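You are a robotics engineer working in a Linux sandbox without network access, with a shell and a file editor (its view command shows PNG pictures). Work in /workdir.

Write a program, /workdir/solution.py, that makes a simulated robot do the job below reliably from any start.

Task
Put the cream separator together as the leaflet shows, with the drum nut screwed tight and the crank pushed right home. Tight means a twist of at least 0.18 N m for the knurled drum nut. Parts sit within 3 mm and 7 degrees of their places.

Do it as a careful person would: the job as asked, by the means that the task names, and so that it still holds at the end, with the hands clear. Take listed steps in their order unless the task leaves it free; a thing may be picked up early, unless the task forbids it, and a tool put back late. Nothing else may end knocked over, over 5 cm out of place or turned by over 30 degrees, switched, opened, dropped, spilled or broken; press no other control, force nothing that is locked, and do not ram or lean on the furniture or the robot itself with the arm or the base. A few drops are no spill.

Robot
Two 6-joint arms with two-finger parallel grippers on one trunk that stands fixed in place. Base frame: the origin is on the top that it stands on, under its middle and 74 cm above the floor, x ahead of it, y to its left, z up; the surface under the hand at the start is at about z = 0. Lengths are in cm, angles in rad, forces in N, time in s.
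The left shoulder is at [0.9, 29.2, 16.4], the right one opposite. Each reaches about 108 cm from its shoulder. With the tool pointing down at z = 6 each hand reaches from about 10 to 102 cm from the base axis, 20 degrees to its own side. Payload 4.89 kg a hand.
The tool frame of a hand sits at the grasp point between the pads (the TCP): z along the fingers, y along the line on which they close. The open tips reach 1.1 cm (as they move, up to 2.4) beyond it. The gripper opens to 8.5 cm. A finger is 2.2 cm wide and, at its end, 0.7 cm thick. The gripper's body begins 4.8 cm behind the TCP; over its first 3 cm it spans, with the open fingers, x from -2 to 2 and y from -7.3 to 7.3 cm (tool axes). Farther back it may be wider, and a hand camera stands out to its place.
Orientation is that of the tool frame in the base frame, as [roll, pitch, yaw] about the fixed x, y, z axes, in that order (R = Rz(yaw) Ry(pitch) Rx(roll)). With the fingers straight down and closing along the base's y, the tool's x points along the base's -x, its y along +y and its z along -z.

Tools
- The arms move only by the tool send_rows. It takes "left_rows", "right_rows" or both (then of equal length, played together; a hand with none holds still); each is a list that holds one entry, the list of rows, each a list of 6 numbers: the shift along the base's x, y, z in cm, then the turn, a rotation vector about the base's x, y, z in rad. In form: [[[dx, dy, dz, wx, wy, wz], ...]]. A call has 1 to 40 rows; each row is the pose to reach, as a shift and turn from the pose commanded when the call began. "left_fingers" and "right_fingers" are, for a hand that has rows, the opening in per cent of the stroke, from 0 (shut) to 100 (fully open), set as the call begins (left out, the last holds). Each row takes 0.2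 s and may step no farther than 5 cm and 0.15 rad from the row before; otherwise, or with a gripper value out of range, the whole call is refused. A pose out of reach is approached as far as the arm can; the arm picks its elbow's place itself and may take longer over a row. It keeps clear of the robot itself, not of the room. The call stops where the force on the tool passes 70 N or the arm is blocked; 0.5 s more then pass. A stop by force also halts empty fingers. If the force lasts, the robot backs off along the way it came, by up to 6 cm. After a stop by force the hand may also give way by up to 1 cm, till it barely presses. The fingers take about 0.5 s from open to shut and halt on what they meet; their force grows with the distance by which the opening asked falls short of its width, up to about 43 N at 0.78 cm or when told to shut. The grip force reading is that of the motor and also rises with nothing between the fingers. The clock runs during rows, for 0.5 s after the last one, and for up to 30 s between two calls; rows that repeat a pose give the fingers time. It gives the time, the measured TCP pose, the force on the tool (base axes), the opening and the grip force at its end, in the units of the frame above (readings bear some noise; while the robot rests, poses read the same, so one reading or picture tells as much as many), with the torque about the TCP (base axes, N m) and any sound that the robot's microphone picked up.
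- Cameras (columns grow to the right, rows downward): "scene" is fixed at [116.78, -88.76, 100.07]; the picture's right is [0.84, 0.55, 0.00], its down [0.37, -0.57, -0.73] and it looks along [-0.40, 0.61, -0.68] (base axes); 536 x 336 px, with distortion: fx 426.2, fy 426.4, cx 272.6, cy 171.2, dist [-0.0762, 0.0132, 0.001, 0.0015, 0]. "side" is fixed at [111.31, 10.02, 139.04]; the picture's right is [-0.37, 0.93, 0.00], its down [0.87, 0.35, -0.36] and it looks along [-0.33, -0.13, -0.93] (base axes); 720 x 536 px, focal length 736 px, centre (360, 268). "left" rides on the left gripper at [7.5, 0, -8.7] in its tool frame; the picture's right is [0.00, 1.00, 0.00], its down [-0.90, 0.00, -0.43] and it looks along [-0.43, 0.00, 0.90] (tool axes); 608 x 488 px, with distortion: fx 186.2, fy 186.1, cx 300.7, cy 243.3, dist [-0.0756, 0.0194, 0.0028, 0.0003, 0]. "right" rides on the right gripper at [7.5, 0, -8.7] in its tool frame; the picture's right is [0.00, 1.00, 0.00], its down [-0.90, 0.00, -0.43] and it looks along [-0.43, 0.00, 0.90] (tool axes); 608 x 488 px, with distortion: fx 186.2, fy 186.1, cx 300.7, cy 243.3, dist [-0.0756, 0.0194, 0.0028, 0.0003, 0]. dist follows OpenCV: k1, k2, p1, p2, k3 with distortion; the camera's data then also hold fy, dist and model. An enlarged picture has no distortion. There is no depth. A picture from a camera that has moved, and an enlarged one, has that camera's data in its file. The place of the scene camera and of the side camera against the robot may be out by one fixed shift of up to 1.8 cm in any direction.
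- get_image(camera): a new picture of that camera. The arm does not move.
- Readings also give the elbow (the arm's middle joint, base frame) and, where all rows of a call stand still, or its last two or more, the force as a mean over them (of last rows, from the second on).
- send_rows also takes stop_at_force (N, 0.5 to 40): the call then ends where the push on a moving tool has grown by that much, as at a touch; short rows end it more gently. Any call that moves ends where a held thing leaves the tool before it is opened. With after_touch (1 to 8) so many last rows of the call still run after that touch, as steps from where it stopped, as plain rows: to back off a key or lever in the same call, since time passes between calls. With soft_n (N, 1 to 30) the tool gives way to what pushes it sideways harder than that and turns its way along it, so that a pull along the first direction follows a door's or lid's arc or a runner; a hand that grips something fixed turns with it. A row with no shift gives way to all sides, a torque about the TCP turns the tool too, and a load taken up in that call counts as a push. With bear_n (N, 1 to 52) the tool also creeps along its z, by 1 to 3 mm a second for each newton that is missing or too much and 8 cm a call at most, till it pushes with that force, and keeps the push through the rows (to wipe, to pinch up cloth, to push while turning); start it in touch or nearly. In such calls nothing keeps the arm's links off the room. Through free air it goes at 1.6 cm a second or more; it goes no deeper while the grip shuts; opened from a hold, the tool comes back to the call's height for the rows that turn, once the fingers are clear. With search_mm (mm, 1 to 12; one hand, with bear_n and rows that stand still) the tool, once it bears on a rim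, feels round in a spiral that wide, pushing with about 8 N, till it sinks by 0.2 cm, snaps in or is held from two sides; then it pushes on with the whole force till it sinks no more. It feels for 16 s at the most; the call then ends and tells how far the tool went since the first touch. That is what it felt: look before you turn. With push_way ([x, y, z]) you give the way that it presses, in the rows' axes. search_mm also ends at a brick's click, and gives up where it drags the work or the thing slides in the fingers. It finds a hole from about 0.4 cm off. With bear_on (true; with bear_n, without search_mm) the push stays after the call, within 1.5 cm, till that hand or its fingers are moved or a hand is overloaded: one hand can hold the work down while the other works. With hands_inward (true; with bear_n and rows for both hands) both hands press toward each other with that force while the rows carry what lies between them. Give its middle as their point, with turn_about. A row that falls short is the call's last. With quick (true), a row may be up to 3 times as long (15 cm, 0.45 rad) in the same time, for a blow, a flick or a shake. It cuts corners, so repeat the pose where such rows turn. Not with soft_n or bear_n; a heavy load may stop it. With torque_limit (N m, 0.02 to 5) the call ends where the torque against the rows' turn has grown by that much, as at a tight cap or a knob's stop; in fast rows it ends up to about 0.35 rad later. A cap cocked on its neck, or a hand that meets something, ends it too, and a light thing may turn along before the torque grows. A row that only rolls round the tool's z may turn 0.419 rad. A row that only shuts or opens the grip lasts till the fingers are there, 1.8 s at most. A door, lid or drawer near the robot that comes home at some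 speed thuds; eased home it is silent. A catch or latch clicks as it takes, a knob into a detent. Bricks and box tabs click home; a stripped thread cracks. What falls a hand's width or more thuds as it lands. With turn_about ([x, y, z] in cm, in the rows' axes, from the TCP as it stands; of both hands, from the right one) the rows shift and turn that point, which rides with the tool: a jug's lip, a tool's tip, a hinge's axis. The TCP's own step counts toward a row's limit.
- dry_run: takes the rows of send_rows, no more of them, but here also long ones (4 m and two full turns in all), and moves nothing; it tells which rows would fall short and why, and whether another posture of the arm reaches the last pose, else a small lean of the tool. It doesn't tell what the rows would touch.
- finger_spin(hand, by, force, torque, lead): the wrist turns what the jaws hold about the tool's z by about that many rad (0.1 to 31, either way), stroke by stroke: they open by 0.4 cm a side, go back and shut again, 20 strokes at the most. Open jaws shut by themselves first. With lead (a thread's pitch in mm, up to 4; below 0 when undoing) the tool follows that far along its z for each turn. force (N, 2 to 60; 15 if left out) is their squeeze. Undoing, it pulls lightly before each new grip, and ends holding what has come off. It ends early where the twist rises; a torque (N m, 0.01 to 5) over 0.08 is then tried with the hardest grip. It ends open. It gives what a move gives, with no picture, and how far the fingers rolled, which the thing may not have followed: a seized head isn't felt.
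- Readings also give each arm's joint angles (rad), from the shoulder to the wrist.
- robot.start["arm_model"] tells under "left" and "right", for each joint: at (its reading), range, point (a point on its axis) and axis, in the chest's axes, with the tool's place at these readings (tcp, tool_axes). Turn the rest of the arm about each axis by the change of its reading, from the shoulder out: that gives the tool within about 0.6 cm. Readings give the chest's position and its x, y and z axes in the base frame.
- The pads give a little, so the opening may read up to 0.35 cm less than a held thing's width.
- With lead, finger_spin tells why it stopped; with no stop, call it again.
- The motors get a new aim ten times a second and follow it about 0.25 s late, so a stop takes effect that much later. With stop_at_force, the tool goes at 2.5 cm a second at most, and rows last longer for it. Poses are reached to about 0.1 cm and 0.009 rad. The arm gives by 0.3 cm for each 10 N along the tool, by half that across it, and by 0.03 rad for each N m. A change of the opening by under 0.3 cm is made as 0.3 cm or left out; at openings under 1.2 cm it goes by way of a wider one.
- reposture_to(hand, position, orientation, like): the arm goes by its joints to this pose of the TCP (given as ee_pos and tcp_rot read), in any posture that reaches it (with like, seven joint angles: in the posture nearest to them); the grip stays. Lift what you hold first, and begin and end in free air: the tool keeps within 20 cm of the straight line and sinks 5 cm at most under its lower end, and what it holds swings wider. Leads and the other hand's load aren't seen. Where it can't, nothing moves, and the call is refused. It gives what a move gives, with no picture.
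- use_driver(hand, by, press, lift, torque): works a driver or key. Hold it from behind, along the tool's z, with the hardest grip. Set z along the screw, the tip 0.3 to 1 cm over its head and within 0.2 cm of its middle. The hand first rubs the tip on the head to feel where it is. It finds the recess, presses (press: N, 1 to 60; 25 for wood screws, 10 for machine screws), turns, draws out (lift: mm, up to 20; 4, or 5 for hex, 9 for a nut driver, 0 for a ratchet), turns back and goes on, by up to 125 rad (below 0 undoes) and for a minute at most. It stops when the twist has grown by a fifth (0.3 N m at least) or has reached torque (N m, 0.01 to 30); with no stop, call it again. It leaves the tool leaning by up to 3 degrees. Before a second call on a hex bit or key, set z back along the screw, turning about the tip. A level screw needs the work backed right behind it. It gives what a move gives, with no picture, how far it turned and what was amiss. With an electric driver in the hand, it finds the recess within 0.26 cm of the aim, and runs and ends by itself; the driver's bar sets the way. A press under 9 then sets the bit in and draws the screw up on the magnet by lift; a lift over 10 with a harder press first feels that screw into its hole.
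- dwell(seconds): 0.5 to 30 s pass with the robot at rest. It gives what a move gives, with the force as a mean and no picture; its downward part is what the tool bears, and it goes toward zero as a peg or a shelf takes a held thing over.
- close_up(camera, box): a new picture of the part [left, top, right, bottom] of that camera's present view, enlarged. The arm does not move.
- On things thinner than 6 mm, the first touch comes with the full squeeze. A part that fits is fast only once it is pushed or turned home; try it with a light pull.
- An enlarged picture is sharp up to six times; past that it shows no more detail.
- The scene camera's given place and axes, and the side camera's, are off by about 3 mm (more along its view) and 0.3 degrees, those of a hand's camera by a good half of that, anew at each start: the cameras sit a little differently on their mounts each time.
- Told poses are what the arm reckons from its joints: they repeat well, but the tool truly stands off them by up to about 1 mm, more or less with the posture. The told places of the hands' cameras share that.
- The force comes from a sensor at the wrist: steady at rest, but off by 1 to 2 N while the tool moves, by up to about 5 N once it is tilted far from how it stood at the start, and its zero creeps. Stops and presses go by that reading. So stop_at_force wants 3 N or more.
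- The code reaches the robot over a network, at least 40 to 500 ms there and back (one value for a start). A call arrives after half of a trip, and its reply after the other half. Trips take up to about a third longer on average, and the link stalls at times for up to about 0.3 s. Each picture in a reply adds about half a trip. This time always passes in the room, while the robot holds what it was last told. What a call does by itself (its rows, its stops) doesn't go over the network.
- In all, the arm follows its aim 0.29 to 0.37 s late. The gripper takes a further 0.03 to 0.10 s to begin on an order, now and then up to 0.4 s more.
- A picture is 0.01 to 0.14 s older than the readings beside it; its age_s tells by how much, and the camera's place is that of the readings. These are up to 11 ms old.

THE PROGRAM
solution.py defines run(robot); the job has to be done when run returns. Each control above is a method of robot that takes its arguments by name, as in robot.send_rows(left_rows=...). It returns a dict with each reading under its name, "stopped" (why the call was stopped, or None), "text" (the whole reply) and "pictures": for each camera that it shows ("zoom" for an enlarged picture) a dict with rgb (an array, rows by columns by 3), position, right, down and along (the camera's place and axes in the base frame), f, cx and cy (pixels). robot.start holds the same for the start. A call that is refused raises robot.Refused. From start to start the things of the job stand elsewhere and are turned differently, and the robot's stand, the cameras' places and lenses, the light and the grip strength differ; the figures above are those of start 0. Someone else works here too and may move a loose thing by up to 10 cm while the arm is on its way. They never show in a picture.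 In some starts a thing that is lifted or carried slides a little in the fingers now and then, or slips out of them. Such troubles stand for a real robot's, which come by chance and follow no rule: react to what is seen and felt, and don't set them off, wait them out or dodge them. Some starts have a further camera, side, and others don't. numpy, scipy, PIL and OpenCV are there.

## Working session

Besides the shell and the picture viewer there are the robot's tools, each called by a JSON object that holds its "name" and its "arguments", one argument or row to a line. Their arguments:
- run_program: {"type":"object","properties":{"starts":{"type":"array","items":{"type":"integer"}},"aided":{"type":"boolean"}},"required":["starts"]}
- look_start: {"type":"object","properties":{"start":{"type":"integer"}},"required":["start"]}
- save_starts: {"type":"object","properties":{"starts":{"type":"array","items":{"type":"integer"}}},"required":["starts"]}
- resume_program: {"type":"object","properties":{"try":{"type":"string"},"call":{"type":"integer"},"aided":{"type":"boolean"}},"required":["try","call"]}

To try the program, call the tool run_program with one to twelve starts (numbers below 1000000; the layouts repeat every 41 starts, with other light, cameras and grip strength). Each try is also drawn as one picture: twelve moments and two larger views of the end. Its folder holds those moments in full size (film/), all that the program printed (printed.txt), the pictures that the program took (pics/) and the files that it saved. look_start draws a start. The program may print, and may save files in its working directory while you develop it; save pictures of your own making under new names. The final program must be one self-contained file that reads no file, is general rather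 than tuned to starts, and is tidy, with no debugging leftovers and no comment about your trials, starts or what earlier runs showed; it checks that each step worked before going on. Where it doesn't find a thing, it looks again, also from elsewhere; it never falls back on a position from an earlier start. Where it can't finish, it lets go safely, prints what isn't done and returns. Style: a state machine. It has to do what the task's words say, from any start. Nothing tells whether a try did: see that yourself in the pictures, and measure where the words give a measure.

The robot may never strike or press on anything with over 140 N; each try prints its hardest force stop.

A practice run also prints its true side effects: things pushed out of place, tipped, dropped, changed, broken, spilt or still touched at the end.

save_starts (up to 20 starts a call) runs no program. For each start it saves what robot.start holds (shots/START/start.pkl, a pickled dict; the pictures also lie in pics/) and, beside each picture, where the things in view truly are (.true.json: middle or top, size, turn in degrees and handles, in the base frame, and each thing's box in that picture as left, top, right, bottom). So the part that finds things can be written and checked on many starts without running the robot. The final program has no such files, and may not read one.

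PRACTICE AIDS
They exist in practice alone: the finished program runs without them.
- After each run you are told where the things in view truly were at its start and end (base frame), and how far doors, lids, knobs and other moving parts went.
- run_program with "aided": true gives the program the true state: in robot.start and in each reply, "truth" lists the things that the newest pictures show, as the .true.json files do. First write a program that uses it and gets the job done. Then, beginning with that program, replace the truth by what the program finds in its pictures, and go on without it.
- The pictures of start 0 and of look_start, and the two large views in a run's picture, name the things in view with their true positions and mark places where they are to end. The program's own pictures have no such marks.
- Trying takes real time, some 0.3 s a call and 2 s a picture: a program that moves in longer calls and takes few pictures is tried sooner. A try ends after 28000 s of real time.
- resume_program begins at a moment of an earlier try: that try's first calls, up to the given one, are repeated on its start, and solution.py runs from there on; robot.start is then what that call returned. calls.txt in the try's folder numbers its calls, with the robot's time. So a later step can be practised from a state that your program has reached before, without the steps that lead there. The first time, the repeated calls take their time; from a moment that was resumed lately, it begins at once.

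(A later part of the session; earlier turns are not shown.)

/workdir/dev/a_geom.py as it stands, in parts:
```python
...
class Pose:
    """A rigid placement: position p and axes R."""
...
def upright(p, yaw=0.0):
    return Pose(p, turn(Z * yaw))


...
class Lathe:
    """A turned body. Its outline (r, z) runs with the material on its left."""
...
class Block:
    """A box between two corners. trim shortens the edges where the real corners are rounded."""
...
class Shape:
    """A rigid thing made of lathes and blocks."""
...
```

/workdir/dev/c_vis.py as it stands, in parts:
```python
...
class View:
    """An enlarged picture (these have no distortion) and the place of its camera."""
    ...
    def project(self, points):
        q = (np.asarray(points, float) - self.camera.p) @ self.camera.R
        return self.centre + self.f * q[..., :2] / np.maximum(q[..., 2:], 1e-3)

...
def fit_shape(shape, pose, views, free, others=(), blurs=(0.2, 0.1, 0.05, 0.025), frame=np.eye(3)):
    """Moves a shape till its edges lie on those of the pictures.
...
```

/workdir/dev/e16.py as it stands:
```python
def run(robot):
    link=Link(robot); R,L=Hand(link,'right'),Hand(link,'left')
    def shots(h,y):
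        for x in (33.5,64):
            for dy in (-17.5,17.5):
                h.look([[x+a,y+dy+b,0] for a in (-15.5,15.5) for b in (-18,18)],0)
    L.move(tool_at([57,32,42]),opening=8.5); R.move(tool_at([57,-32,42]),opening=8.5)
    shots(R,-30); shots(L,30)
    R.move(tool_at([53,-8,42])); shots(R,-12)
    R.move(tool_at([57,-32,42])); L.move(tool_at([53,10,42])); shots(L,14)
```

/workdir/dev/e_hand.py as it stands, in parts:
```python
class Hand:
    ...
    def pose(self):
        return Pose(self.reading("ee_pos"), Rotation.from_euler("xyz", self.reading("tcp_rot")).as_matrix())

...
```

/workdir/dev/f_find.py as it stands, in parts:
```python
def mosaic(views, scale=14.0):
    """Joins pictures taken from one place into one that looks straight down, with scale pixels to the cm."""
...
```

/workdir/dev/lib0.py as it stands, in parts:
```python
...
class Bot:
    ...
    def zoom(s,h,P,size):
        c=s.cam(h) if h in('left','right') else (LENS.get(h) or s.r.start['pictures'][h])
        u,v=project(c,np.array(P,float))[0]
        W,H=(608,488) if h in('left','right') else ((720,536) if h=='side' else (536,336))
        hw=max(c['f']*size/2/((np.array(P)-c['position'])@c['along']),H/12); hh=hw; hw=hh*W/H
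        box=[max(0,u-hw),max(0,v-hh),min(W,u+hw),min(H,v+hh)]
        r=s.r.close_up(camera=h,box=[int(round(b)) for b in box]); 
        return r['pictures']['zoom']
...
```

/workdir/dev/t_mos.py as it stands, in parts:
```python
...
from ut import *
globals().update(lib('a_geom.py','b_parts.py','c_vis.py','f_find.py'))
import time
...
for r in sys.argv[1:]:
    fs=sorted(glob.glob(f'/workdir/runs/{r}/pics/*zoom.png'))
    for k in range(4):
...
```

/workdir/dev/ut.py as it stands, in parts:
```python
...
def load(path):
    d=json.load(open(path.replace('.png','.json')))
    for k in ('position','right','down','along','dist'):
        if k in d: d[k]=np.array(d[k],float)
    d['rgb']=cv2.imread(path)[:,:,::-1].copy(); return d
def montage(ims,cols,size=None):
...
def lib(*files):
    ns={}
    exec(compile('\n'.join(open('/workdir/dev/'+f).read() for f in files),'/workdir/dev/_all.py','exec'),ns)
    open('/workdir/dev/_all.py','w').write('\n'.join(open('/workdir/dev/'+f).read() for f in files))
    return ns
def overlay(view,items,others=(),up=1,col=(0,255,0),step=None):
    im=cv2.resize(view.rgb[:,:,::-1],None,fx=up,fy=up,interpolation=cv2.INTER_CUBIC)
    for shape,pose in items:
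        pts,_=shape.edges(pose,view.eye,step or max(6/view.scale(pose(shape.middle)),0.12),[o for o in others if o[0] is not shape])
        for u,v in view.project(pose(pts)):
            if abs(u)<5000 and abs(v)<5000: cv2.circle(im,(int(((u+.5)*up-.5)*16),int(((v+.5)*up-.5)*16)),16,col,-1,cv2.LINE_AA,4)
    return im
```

View /workdir/pics/m.png

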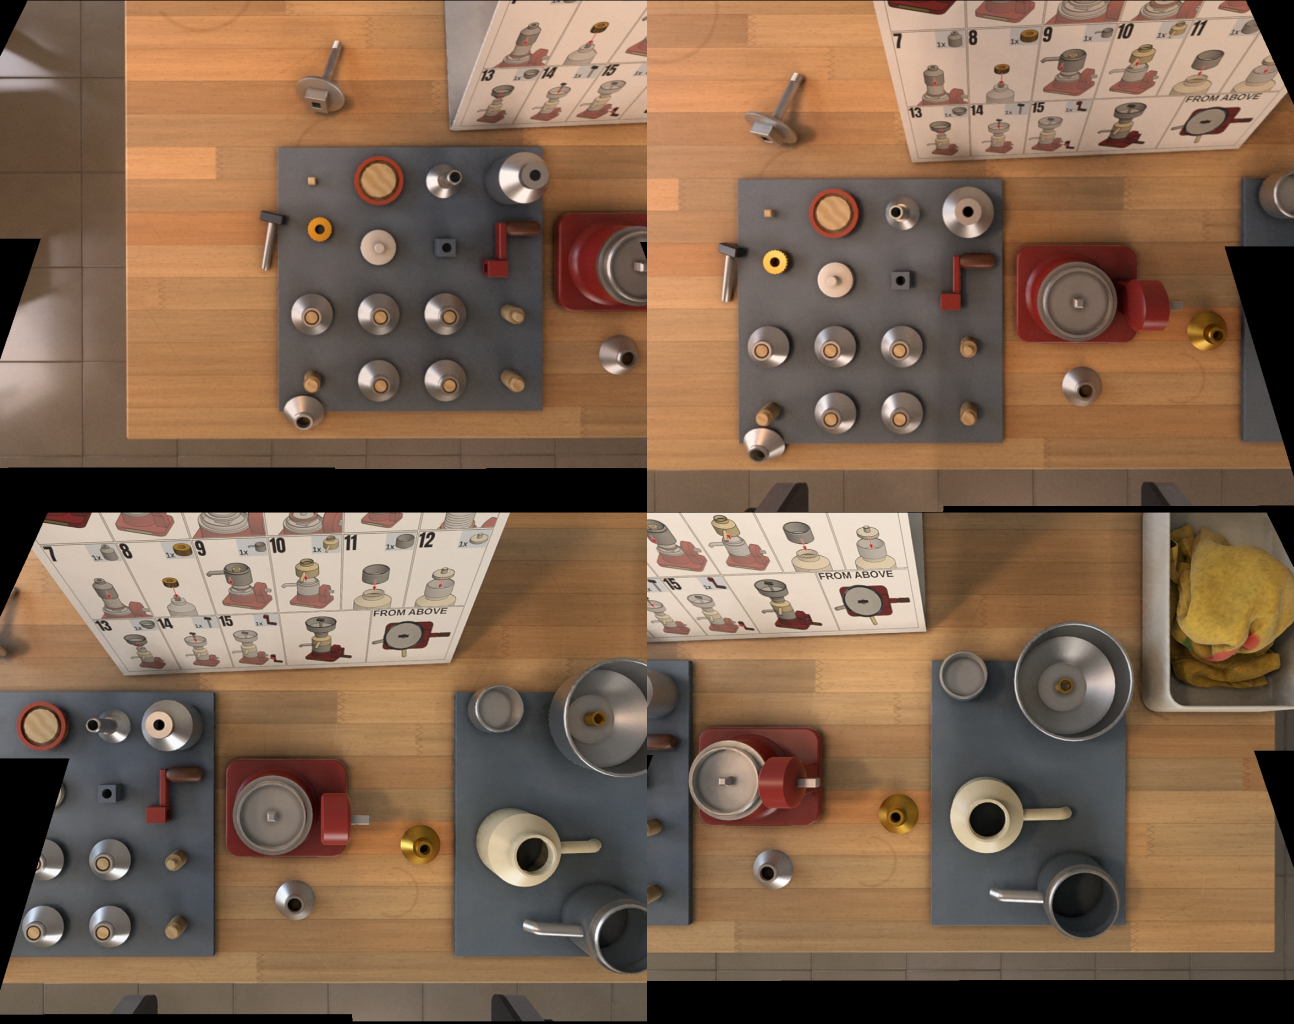

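{"name": "run_program", "arguments": {
  "starts": [3,7,12,13,21,25,28,31,34,38],
  "aided": true
}}

```text
start 3: the program ran to its end; ended at 17 s after 21 calls; force stops 0; side effects: none; picture: runs/023_start3/film.png
truly, at the start (base frame, cm): separator stand middle [52.4, 9.5, 5.2], turned 25.0 degrees; drum bottom middle [36.1, -38.6, 5.7], turned 91.0 degrees; drum seal middle [35.9, -30.3, 1.9], turned 91.0 degrees; milk distributor middle [27.0, -32.8, 2.3], turned 176.0 degrees; cone disc middle [63.0, -42.2, 1.6], turned -164.0 degrees; cone disc middle [61.1, -29.6, 2.5], turned 91.0 degrees; cone disc middle [60.9, -21.2, 2.5], turned 91.0 degrees; cone disc middle [60.7, -12.8, 2.5], turned 91.0 degrees; cone disc middle [52.9, -43.8, 1.3], turned 42.0 degrees; cone disc middle [52.7, -29.8, 2.5], turned 91.0 degrees; cone disc middle [52.5, -21.4, 2.5], turned 91.0 degrees; brass cone middle [52.3, -9.3, 1.9], turned 86.0 degrees; drum hood middle [35.4, 4.0, 3.2], turned -95.0 degrees; milk float middle [43.6, -32.1, 1.8], turned 179.0 degrees; milk stopper middle [44.1, -21.6, 4.6], turned 91.0 degrees; separator crank middle [44.0, -13.3, 1.8], turned 91.0 degrees
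truly, at the end (base frame, cm): separator stand middle [52.4, 9.5, 5.2], turned 25.0 degrees; drum bottom middle [36.1, -38.6, 5.7], turned 91.0 degrees; drum seal middle [35.9, -30.3, 1.9], turned 91.0 degrees; milk distributor middle [27.0, -32.8, 2.3], turned 176.0 degrees; cone disc middle [63.0, -42.2, 1.6], turned -164.0 degrees; cone disc middle [61.1, -29.6, 2.5], turned 91.0 degrees; cone disc middle [60.9, -21.2, 2.5], turned 91.0 degrees; cone disc middle [60.7, -12.8, 2.5], turned 91.0 degrees; cone disc middle [52.9, -43.8, 1.3], turned 42.0 degrees; cone disc middle [52.7, -29.8, 2.5], turned 91.0 degrees; cone disc middle [52.5, -21.4, 2.5], turned 91.0 degrees; brass cone middle [52.3, -9.3, 1.9], turned 86.0 degrees; drum hood middle [35.4, 4.0, 3.2], turned -95.0 degrees; milk float middle [43.6, -32.1, 1.8], turned 179.0 degrees; milk stopper middle [44.1, -21.6, 4.6], turned 91.0 degrees; separator crank middle [44.0, -13.3, 1.8], turned 91.0 degrees

start 7: the program ran to its end; ended at 14 s after 21 calls; force stops 0; side effects: none; picture: runs/023_start7/film.png
truly, at the start (base frame, cm): separator stand middle [55.0, 11.2, 5.2], turned 94.0 degrees; drum bottom middle [44.4, -33.6, 5.7], turned 90.0 degrees; drum seal middle [44.4, -25.2, 1.9], turned 90.0 degrees; milk distributor middle [37.0, -18.0, 2.3], turned 167.0 degrees; cone disc middle [69.6, -33.6, 2.5], turned 90.0 degrees; cone disc middle [69.6, -25.2, 2.5], turned 90.0 degrees; cone disc middle [69.6, -16.8, 2.5], turned 90.0 degrees; cone disc middle [70.3, 5.7, 0.8], turned -140.0 degrees; cone disc middle [61.2, -33.6, 2.5], turned 90.0 degrees; cone disc middle [61.2, -25.2, 2.5], turned 90.0 degrees; cone disc middle [61.2, -16.8, 2.6], turned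 76.0 degrees; brass cone middle [67.8, -4.7, 1.9], turned 65.0 degrees; drum hood middle [44.4, -8.4, 4.0], turned 90.0 degrees; milk float middle [52.8, -25.2, 1.8], turned 90.0 degrees; milk stopper middle [57.5, -14.0, 1.4], turned 116.0 degrees; separator crank middle [52.8, -8.4, 1.8], turned 92.0 degrees
truly, at the end (base frame, cm): separator stand middle [55.0, 11.2, 5.2], turned 94.0 degrees; drum bottom middle [44.4, -33.6, 5.7], turned 90.0 degrees; drum seal middle [44.4, -25.2, 1.9], turned 90.0 degrees; milk distributor middle [37.0, -18.0, 2.3], turned 167.0 degrees; cone disc middle [69.6, -33.6, 2.5], turned 90.0 degrees; cone disc middle [69.6, -25.2, 2.5], turned 90.0 degrees; cone disc middle [69.6, -16.8, 2.5], turned 90.0 degrees; cone disc middle [70.3, 5.7, 0.8], turned -140.0 degrees; cone disc middle [61.2, -33.6, 2.5], turned 90.0 degrees; cone disc middle [61.2, -25.2, 2.5], turned 90.0 degrees; cone disc middle [61.2, -16.8, 2.6], turned 76.0 degrees; brass cone middle [67.8, -4.7, 1.9], turned 65.0 degrees; drum hood middle [44.4, -8.4, 4.0], turned 90.0 degrees; milk float middle [52.8, -25.2, 1.8], turned 90.0 degrees; milk stopper middle [57.5, -14.0, 1.4], turned 116.0 degrees; separator crank middle [52.8, -8.4, 1.8], turned 92.0 degrees

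start 12: the program ran to its end; ended at 18 s after 21 calls; force stops 0; side effects: none; picture: runs/023_start12/film.png
truly, at the start (base frame, cm): separator stand middle [44.9, 9.5, 5.2], turned 88.0 degrees; drum bottom middle [30.6, -35.8, 5.7], turned -42.0 degrees; drum seal middle [34.4, -25.2, 1.9], turned 90.0 degrees; milk distributor middle [34.4, -16.8, 3.1], turned 90.0 degrees; cone disc middle [64.8, -35.6, 1.4], turned 125.0 degrees; cone disc middle [59.6, -25.2, 2.5], turned 90.0 degrees; cone disc middle [59.6, -16.8, 2.5], turned 90.0 degrees; cone disc middle [57.9, 19.8, 0.8], turned -62.0 degrees; cone disc middle [51.2, -33.6, 2.5], turned 90.0 degrees; cone disc middle [51.2, -25.2, 2.5], turned 90.0 degrees; cone disc middle [51.2, -16.8, 2.5], turned 90.0 degrees; brass cone middle [55.8, 10.1, 1.1], turned -177.0 degrees; drum hood middle [34.4, -8.4, 4.0], turned 90.0 degrees; milk float middle [43.6, -31.0, 1.8], turned 160.0 degrees; milk stopper middle [41.3, -19.9, 1.4], turned 73.0 degrees; separator crank middle [42.9, -8.5, 1.8], turned 90.0 degrees
truly, at the end (base frame, cm): separator stand middle [44.9, 9.5, 5.2], turned 88.0 degrees; drum bottom middle [30.6, -35.8, 5.7], turned -42.0 degrees; drum seal middle [34.4, -25.2, 1.9], turned 90.0 degrees; milk distributor middle [34.4, -16.8, 3.1], turned 90.0 degrees; cone disc middle [64.8, -35.6, 1.4], turned 125.0 degrees; cone disc middle [59.6, -25.2, 2.5], turned 90.0 degrees; cone disc middle [59.6, -16.8, 2.5], turned 90.0 degrees; cone disc middle [57.9, 19.8, 0.8], turned -62.0 degrees; cone disc middle [51.2, -33.6, 2.5], turned 90.0 degrees; cone disc middle [51.2, -25.2, 2.5], turned 90.0 degrees; cone disc middle [51.2, -16.8, 2.5], turned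 90.0 degrees; brass cone middle [55.8, 10.1, 1.1], turned -177.0 degrees; drum hood middle [34.4, -8.4, 4.0], turned 90.0 degrees; milk float middle [43.6, -31.0, 1.8], turned 160.0 degrees; milk stopper middle [41.3, -19.9, 1.4], turned 73.0 degrees; separator crank middle [42.9, -8.5, 1.8], turned 90.0 degrees

start 13: the program ran to its end; ended at 15 s after 21 calls; force stops 0; side effects: none; picture: runs/023_start13/film.png
truly, at the start (base frame, cm): separator stand middle [44.0, 12.1, 5.2], turned 90.0 degrees; drum bottom middle [22.6, -22.3, 4.9], turned 135.0 degrees; drum seal middle [34.4, -25.2, 1.9], turned 90.0 degrees; milk distributor middle [34.4, -16.8, 3.1], turned 90.0 degrees; cone disc middle [63.9, -33.6, 1.6], turned -144.0 degrees; cone disc middle [59.6, -25.2, 2.5], turned 90.0 degrees; cone disc middle [59.6, -16.8, 2.5], turned 90.0 degrees; cone disc middle [61.6, -2.5, 1.3], turned -173.0 degrees; cone disc middle [51.2, -33.6, 2.5], turned 90.0 degrees; cone disc middle [51.2, -25.2, 2.5], turned 90.0 degrees; cone disc middle [51.2, -16.8, 2.5], turned 90.0 degrees; brass cone middle [55.9, 7.1, 1.1], turned 17.0 degrees; drum hood middle [34.4, -8.4, 4.0], turned 90.0 degrees; milk float middle [42.8, -25.2, 1.8], turned 90.0 degrees; milk stopper middle [42.8, -16.8, 4.6], turned 90.0 degrees; separator crank middle [42.9, -8.5, 1.8], turned 90.0 degrees
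truly, at the end (base frame, cm): separator stand middle [44.0, 12.1, 5.2], turned 90.0 degrees; drum bottom middle [22.6, -22.3, 4.9], turned 135.0 degrees; drum seal middle [34.4, -25.2, 1.9], turned 90.0 degrees; milk distributor middle [34.4, -16.8, 3.1], turned 90.0 degrees; cone disc middle [63.9, -33.6, 1.6], turned -144.0 degrees; cone disc middle [59.6, -25.2, 2.5], turned 90.0 degrees; cone disc middle [59.6, -16.8, 2.5], turned 90.0 degrees; cone disc middle [61.6, -2.5, 1.3], turned -173.0 degrees; cone disc middle [51.2, -33.6, 2.5], turned 90.0 degrees; cone disc middle [51.2, -25.2, 2.5], turned 90.0 degrees; cone disc middle [51.2, -16.8, 2.5], turned 90.0 degrees; brass cone middle [55.9, 7.1, 1.1], turned 17.0 degrees; drum hood middle [34.4, -8.4, 4.0], turned 90.0 degrees; milk float middle [42.8, -25.2, 1.8], turned 90.0 degrees; milk stopper middle [42.8, -16.8, 4.6], turned 90.0 degrees; separator crank middle [42.9, -8.5, 1.8], turned 90.0 degrees

start 21: the program ran to its end; ended at 19 s after 21 calls; force stops 0; side effects: none; picture: runs/023_start21/film.png
truly, at the start (base frame, cm): separator stand middle [53.9, -3.5, 5.2], turned 91.0 degrees; drum bottom middle [30.6, -47.9, 2.0], turned 67.0 degrees; drum seal middle [44.6, -38.8, 1.9], turned 90.0 degrees; milk distributor middle [46.4, -31.4, 3.1], turned -25.0 degrees; cone disc middle [73.1, -51.9, 1.3], turned 75.0 degrees; cone disc middle [75.3, -43.6, 1.4], turned -112.0 degrees; cone disc middle [73.8, -31.2, 1.6], turned 78.0 degrees; cone disc middle [71.5, -14.7, 0.8], turned -153.0 degrees; cone disc middle [59.0, -52.0, 1.5], turned -48.0 degrees; cone disc middle [61.4, -38.8, 2.5], turned 90.0 degrees; cone disc middle [61.4, -30.4, 2.5],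 turned 90.0 degrees; brass cone middle [66.7, -0.9, 1.1], turned 4.0 degrees; drum hood middle [44.5, -22.0, 4.0], turned 90.0 degrees; milk float middle [53.4, -36.3, 1.8], turned -161.0 degrees; milk stopper middle [53.0, -30.4, 4.6], turned 90.0 degrees; separator crank middle [53.0, -22.1, 1.8], turned 90.0 degrees
truly, at the end (base frame, cm): separator stand middle [53.9, -3.5, 5.2], turned 91.0 degrees; drum bottom middle [30.6, -47.9, 2.0], turned 67.0 degrees; drum seal middle [44.6, -38.8, 1.9], turned 90.0 degrees; milk distributor middle [46.4, -31.4, 3.1], turned -25.0 degrees; cone disc middle [73.1, -51.9, 1.3], turned 75.0 degrees; cone disc middle [75.3, -43.6, 1.4], turned -112.0 degrees; cone disc middle [73.8, -31.2, 1.6], turned 78.0 degrees; cone disc middle [71.5, -14.7, 0.8], turned -153.0 degrees; cone disc middle [59.0, -52.0, 1.5], turned -48.0 degrees; cone disc middle [61.4, -38.8, 2.5], turned 90.0 degrees; cone disc middle [61.4, -30.4, 2.5], turned 90.0 degrees; brass cone middle [66.7, -0.9, 1.1], turned 4.0 degrees; drum hood middle [44.5, -22.0, 4.0], turned 90.0 degrees; milk float middle [53.4, -36.3, 1.8], turned -161.0 degrees; milk stopper middle [53.0, -30.4, 4.6], turned 90.0 degrees; separator crank middle [53.0, -22.1, 1.8], turned 90.0 degrees

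start 25: the program ran to its end; ended at 24 s after 21 calls; force stops 0; side effects: none; picture: runs/023_start25/film.png
truly, at the start (base frame, cm): separator stand middle [47.0, 9.4, 5.2], turned 103.0 degrees; drum bottom middle [25.0, -24.3, 4.9], turned -29.0 degrees; drum seal middle [34.4, -25.2, 1.9], turned 90.0 degrees; milk distributor middle [37.8, -16.2, 3.1], turned -29.0 degrees; cone disc middle [56.8, -36.0, 1.6], turned 126.0 degrees; cone disc middle [59.6, -25.2, 2.5], turned 90.0 degrees; cone disc middle [59.6, -16.8, 2.5], turned 90.0 degrees; cone disc middle [60.6, 1.8, 0.8], turned -42.0 degrees; cone disc middle [47.9, -35.8, 1.6], turned -48.0 degrees; cone disc middle [51.2, -25.2, 2.5], turned 90.0 degrees; cone disc middle [51.2, -16.8, 2.5], turned 90.0 degrees; brass cone middle [55.1, -6.9, 1.9], turned 153.0 degrees; drum hood middle [34.4, -8.4, 4.0], turned 90.0 degrees; milk float middle [42.8, -25.2, 1.8], turned 90.0 degrees; milk stopper middle [45.3, -15.4, 1.4], turned -136.0 degrees; separator crank middle [42.9, -8.5, 1.8], turned 90.0 degrees
truly, at the end (base frame, cm): separator stand middle [47.0, 9.4, 5.2], turned 103.0 degrees; drum bottom middle [25.0, -24.3, 4.9], turned -29.0 degrees; drum seal middle [34.4, -25.2, 1.9], turned 90.0 degrees; milk distributor middle [37.8, -16.2, 3.1], turned -29.0 degrees; cone disc middle [56.8, -36.0, 1.6], turned 126.0 degrees; cone disc middle [59.6, -25.2, 2.5], turned 90.0 degrees; cone disc middle [59.6, -16.8, 2.5], turned 90.0 degrees; cone disc middle [60.6, 1.8, 0.8], turned -42.0 degrees; cone disc middle [47.9, -35.8, 1.6], turned -48.0 degrees; cone disc middle [51.2, -25.2, 2.5], turned 90.0 degrees; cone disc middle [51.2, -16.8, 2.5],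 turned 90.0 degrees; brass cone middle [55.1, -6.9, 1.9], turned 153.0 degrees; drum hood middle [34.4, -8.4, 4.0], turned 90.0 degrees; milk float middle [42.8, -25.2, 1.8], turned 90.0 degrees; milk stopper middle [45.3, -15.4, 1.4], turned -136.0 degrees; separator crank middle [42.9, -8.5, 1.8], turned 90.0 degrees

start 28: the program ran to its end; ended at 16 s after 21 calls; force stops 0; side effects: none; picture: runs/023_start28/film.png
truly, at the start (base frame, cm): separator stand middle [44.7, 5.9, 5.2], turned -25.0 degrees; drum bottom middle [25.9, -42.3, 4.6], turned 20.0 degrees; drum seal middle [34.4, -30.2, 1.9], turned 90.0 degrees; milk distributor middle [36.7, -21.3, 3.1], turned -110.0 degrees; cone disc middle [59.6, -38.6, 2.5], turned 90.0 degrees; cone disc middle [59.6, -30.2, 2.5], turned 90.0 degrees; cone disc middle [59.6, -21.8, 2.5], turned 90.0 degrees; cone disc middle [55.1, -14.1, 1.6], turned 143.0 degrees; cone disc middle [50.2, -42.1, 1.6], turned 90.0 degrees; cone disc middle [51.2, -30.2, 2.5], turned 90.0 degrees; cone disc middle [51.2, -21.8, 2.5], turned 90.0 degrees; brass cone middle [60.7, -0.2, 1.1], turned 7.0 degrees; drum hood middle [33.3, -7.5, 3.7], turned -87.0 degrees; milk float middle [43.5, -34.6, 1.8], turned -8.0 degrees; milk stopper middle [44.3, -24.0, 1.4], turned -36.0 degrees; separator crank middle [42.9, -13.5, 1.8], turned 90.0 degrees
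truly, at the end (base frame, cm): separator stand middle [44.7, 5.9, 5.2], turned -25.0 degrees; drum bottom middle [25.9, -42.3, 4.6], turned 20.0 degrees; drum seal middle [34.4, -30.2, 1.9], turned 90.0 degrees; milk distributor middle [36.7, -21.3, 3.1], turned -110.0 degrees; cone disc middle [59.6, -38.6, 2.5], turned 90.0 degrees; cone disc middle [59.6, -30.2, 2.5], turned 90.0 degrees; cone disc middle [59.6, -21.8, 2.5], turned 90.0 degrees; cone disc middle [55.1, -14.1, 1.6], turned 143.0 degrees; cone disc middle [50.2, -42.1, 1.6], turned 90.0 degrees; cone disc middle [51.2, -30.2, 2.5], turned 90.0 degrees; cone disc middle [51.2, -21.8, 2.5], turned 90.0 degrees; brass cone middle [60.7, -0.2, 1.1], turned 7.0 degrees; drum hood middle [33.3, -7.5, 3.7], turned -87.0 degrees; milk float middle [43.5, -34.6, 1.8], turned -8.0 degrees; milk stopper middle [44.3, -24.0, 1.4], turned -36.0 degrees; separator crank middle [42.9, -13.5, 1.8], turned 90.0 degrees

start 31: the program ran to its end; ended at 21 s after 21 calls; force stops 0; side effects: none; picture: runs/023_start31/film.png
truly, at the start (base frame, cm): separator stand middle [62.5, 14.5, 5.2], turned 1.0 degrees; drum bottom middle [36.5, -30.7, 4.6], turned 178.0 degrees; drum seal middle [44.4, -20.2, 1.9], turned 90.0 degrees; milk distributor middle [47.3, -13.5, 3.1], turned -87.0 degrees; cone disc middle [73.2, -33.0, 1.3], turned -79.0 degrees; cone disc middle [69.6, -20.2, 2.5], turned 90.0 degrees; cone disc middle [69.6, -11.8, 2.5], turned 90.0 degrees; cone disc middle [68.1, 30.6, 1.3], turned -20.0 degrees; cone disc middle [57.5, -33.7, 1.4], turned -127.0 degrees; cone disc middle [61.2, -20.2, 2.5], turned 90.0 degrees; cone disc middle [61.2, -11.8, 2.5],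 turned 90.0 degrees; brass cone middle [61.2, -3.4, 2.8], turned 90.0 degrees; drum hood middle [44.4, -3.4, 4.0], turned 90.0 degrees; milk float middle [53.2, -19.0, 1.8], turned -10.0 degrees; milk stopper middle [54.7, -10.4, 1.4], turned 36.0 degrees; separator crank middle [52.9, -3.5, 1.8], turned 90.0 degrees
truly, at the end (base frame, cm): separator stand middle [62.5, 14.5, 5.2], turned 1.0 degrees; drum bottom middle [36.5, -30.7, 4.6], turned 178.0 degrees; drum seal middle [44.4, -20.2, 1.9], turned 90.0 degrees; milk distributor middle [47.3, -13.5, 3.1], turned -87.0 degrees; cone disc middle [73.2, -33.0, 1.3], turned -79.0 degrees; cone disc middle [69.6, -20.2, 2.5], turned 90.0 degrees; cone disc middle [69.6, -11.8, 2.5], turned 90.0 degrees; cone disc middle [68.1, 30.6, 1.3], turned -20.0 degrees; cone disc middle [57.5, -33.7, 1.4], turned -127.0 degrees; cone disc middle [61.2, -20.2, 2.5], turned 90.0 degrees; cone disc middle [61.2, -11.8, 2.5], turned 90.0 degrees; brass cone middle [61.2, -3.4, 2.8], turned 90.0 degrees; drum hood middle [44.4, -3.4, 4.0], turned 90.0 degrees; milk float middle [53.2, -19.0, 1.8], turned -10.0 degrees; milk stopper middle [54.7, -10.4, 1.4], turned 36.0 degrees; separator crank middle [52.9, -3.5, 1.8], turned 90.0 degrees

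start 34: the program ran to its end; ended at 17 s after 21 calls; force stops 0; side effects: none; picture: runs/023_start34/film.png
truly, at the start (base frame, cm): separator stand middle [55.7, 9.4, 5.2], turned -112.0 degrees; drum bottom middle [40.8, -36.5, 5.7], turned 15.0 degrees; drum seal middle [44.4, -25.2, 1.9], turned 90.0 degrees; milk distributor middle [44.4, -16.8, 3.1], turned 90.0 degrees; cone disc middle [74.3, -32.6, 1.5], turned -15.0 degrees; cone disc middle [69.6, -25.2, 2.5], turned 90.0 degrees; cone disc middle [69.6, -16.8, 2.5], turned 90.0 degrees; cone disc middle [70.9, 0.3, 0.8], turned -49.0 degrees; cone disc middle [65.4, -31.9, 1.6], turned 88.0 degrees; cone disc middle [61.2, -25.2, 2.5], turned 90.0 degrees; cone disc middle [61.2, -16.8, 2.5], turned 90.0 degrees; brass cone middle [70.5, 14.9, 1.1], turned 66.0 degrees; drum hood middle [44.4, -8.4, 4.0], turned 90.0 degrees; milk float middle [52.8, -25.2, 1.8], turned 90.0 degrees; milk stopper middle [53.4, -19.5, 1.4], turned 126.0 degrees; separator crank middle [52.9, -8.5, 1.8], turned 90.0 degrees
truly, at the end (base frame, cm): separator stand middle [55.7, 9.4, 5.2], turned -112.0 degrees; drum bottom middle [40.8, -36.5, 5.7], turned 15.0 degrees; drum seal middle [44.4, -25.2, 1.9], turned 90.0 degrees; milk distributor middle [44.4, -16.8, 3.1], turned 90.0 degrees; cone disc middle [74.3, -32.6, 1.5], turned -15.0 degrees; cone disc middle [69.6, -25.2, 2.5], turned 90.0 degrees; cone disc middle [69.6, -16.8, 2.5], turned 90.0 degrees; cone disc middle [70.9, 0.3, 0.8], turned -49.0 degrees; cone disc middle [65.4, -31.9, 1.6], turned 88.0 degrees; cone disc middle [61.2, -25.2, 2.5], turned 90.0 degrees; cone disc middle [61.2, -16.8, 2.5], turned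 90.0 degrees; brass cone middle [70.5, 14.9, 1.1], turned 66.0 degrees; drum hood middle [44.4, -8.4, 4.0], turned 90.0 degrees; milk float middle [52.8, -25.2, 1.8], turned 90.0 degrees; milk stopper middle [53.4, -19.5, 1.4], turned 126.0 degrees; separator crank middle [52.9, -8.5, 1.8], turned 90.0 degrees

start 38: the program ran to its end; ended at 14 s after 21 calls; force stops 0; side effects: none; picture: runs/023_start38/film.png
truly, at the start (base frame, cm): separator stand middle [55.9, 5.7, 5.2], turned 91.0 degrees; drum bottom middle [33.4, -41.7, 4.9], turned -91.0 degrees; drum seal middle [44.4, -30.2, 1.9], turned 90.0 degrees; milk distributor middle [37.1, -28.1, 2.3], turned -89.0 degrees; cone disc middle [71.1, -44.5, 1.3], turned -63.0 degrees; cone disc middle [74.6, -31.6, 1.5], turned 105.0 degrees; cone disc middle [69.6, -21.8, 2.5], turned 90.0 degrees; cone disc middle [67.7, 12.5, 0.8], turned 118.0 degrees; cone disc middle [58.7, -44.1, 1.4], turned 20.0 degrees; cone disc middle [61.2, -30.2, 2.5], turned 90.0 degrees; cone disc middle [61.2, -21.8, 2.5], turned 90.0 degrees; brass cone middle [67.2, -6.0, 1.1], turned -87.0 degrees; drum hood middle [44.1, -12.6, 4.0], turned 6.0 degrees; milk float middle [52.8, -30.2, 1.8], turned 90.0 degrees; milk stopper middle [55.3, -35.7, 1.4], turned 150.0 degrees; separator crank middle [52.9, -13.5, 1.8], turned 90.0 degrees
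truly, at the end (base frame, cm): separator stand middle [55.9, 5.7, 5.2], turned 91.0 degrees; drum bottom middle [33.4, -41.7, 4.9], turned -91.0 degrees; drum seal middle [44.4, -30.2, 1.9], turned 90.0 degrees; milk distributor middle [37.1, -28.1, 2.3], turned -89.0 degrees; cone disc middle [71.1, -44.5, 1.3], turned -63.0 degrees; cone disc middle [74.6, -31.6, 1.5], turned 105.0 degrees; cone disc middle [69.6, -21.8, 2.5], turned 90.0 degrees; cone disc middle [67.7, 12.5, 0.8], turned 118.0 degrees; cone disc middle [58.7, -44.1, 1.4], turned 20.0 degrees; cone disc middle [61.2, -30.2, 2.5], turned 90.0 degrees; cone disc middle [61.2, -21.8, 2.5], turned 90.0 degrees; brass cone middle [67.2, -6.0, 1.1], turned -87.0 degrees; drum hood middle [44.1, -12.6, 4.0], turned 6.0 degrees; milk float middle [52.8, -30.2, 1.8], turned 90.0 degrees; milk stopper middle [55.3, -35.7, 1.4], turned 150.0 degrees; separator crank middle [52.9, -13.5, 1.8], turned 90.0 degrees
```

```bash
cd /workdir/dev; cat > t_mos2.py <<'EOF'
import sys; sys.path.insert(0,'/workdir/dev')
from ut import *
globals().update(lib('a_geom.py','b_parts.py','c_vis.py','f_find.py'))
import pickle
os.makedirs('/workdir/surveys',exist_ok=True)
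ims=[]
for r in sys.argv[1:]:
    fs=sorted(glob.glob(f'{r}/pics/*zoom.png'))[:16]
    ms=[mosaic([View(load(f)) for f in fs[4*k:4*k+4]]) for k in range(4)]
    n=int(r.split('start')[-1])
    pickle.dump([(dict(rgb=m.rgb,position=m.eye,right=Y,along=-Z,f=m.f,cx=m.centre[0]+.5,cy=m.centre[1]+.5),m.known) for m in ms],open(f'/workdir/surveys/{n}.pkl','wb'))
    m=ms[0],ms[1]; g=np.stack(np.meshgrid(np.arange(-62,66,.3),np.arange(18,82,.3)),-1); P=np.concatenate([g[...,::-1],0*g[...,:1]],-1)
    a,b,c=[cv2.remap(v.rgb,v.project(P).astype(np.float32),None,cv2.INTER_AREA) for v in (ms[0],ms[3],ms[1])]
    im=np.where((g[...,:1]<-8),a,np.where(g[...,:1]<20,b,c))[:,:,::-1].copy(); cv2.putText(im,str(n),(3,14),0,.5,(0,255,255),1); ims.append(im)
cv2.imwrite('/workdir/pics/m.png',montage(ims,3))
EOF
python3 t_mos2.py ../runs/022_* ../runs/023_*
```

```text
(no output)
```

View /workdir/pics/m.png

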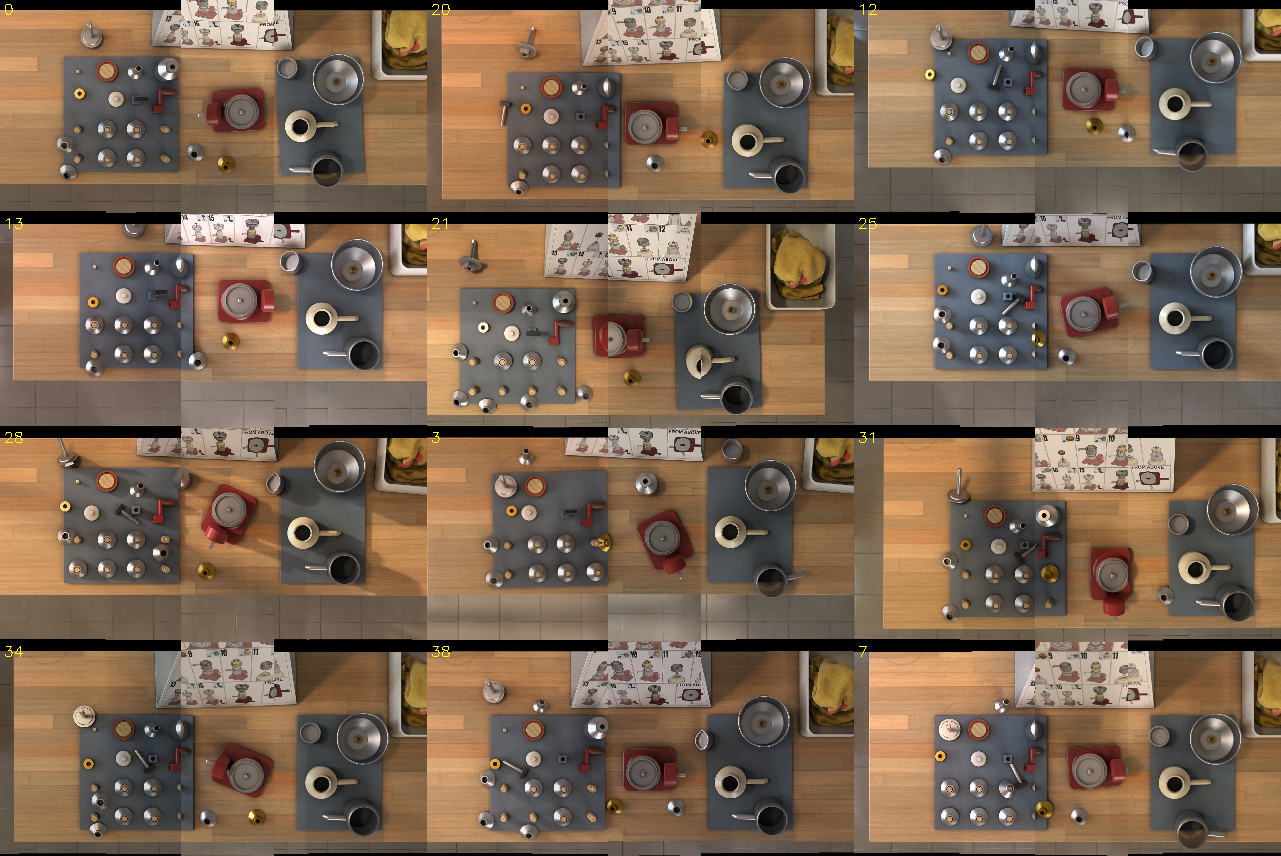

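```bash
cd /workdir/dev
cat > t_fix.py <<'EOF'
import sys; sys.path.insert(0,'/workdir/dev')
from ut import *
globals().update(lib('a_geom.py','b_parts.py','c_vis.py','f_find.py'))
import pickle
def sv(n): return [View(p,known=k) for p,k in pickle.load(open(f'/workdir/surveys/{n}.pkl','rb'))]
if __name__=='__main__':
    A,C,B,D=sv(20)
    def peg(x,y): return Lathe([(0.95,0.8),(0.95,2.9),(0.72,2.9),(0.72,3.3),(0,3.3)],Pose((x,y,0)))
    TRAY=Shape(Block((-4.2,-12.6,0),(29.4,21,.8)),Lathe([(2.64,.8),(2.64,1.7),(2.08,1.7),(2.08,2.1),(0,2.1)]),Block((-.45,-8.85,.8),(.45,-7.95,1.8)),Block((7.2,7.2,.8),(9.6,9.6,3.3)),*[peg(x,y) for x in (16.8,25.2) for y in (-8.4,0,8.4,16.8)])
    f=fit_shape(TRAY,upright([44.4,-25.2,0]),[A,B],(.5,.5,.2,0,0,.02),blurs=(.4,.2,.1)); print(f.pose.p,f.pose.yaw,f.support)
    def crop(v,P,x0,x1,y0,y1,up,items):
        im=overlay(v,items,up=up,step=.35); a=(v.project([x0,y0,0])*up).astype(int); b=(v.project([x1,y1,0])*up).astype(int); return im[max(a[1],0):b[1],max(a[0],0):b[0]]
    i1=crop(A,f.pose,38,77,-41,0,1.3,[(TRAY,f.pose)])
    s=View(load(sorted(glob.glob('/workdir/runs/020_start0/pics/*zoom.png'))[-1])); i2=overlay(s,[(TRAY,upright([39.55,-30.1,0]))],step=.25)
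    s=View(load(sorted(glob.glob('/workdir/runs/020_start0/pics/*zoom.png'))[-3])); i3=overlay(s,[(TRAY,upright([39.55,-30.1,0]))],step=.25)
    cv2.imwrite('/workdir/pics/m.png',montage([i1,np.vstack([i2[:330],i3[:330]])],2))
    A,C,B,D=sv(21)
    cv2.imwrite('/workdir/pics/m1.png',montage([C.rgb[:700,400:,::-1],D.rgb[:700,600:,::-1]],2)); print(C.eye,C.centre,C.f,D.eye,D.centre,D.f)
EOF
python3 t_fix.py
```

```text
[ 4.42753154e+01 -2.50509085e+01 -2.83432167e-02] 0.0026411169069281678 0.5010600528312531
[49.53 32.02 50.77] [588.         403.67744013] 710.7800000000001 [45.59 10.09 50.82] [588.         404.19847924] 711.48
```

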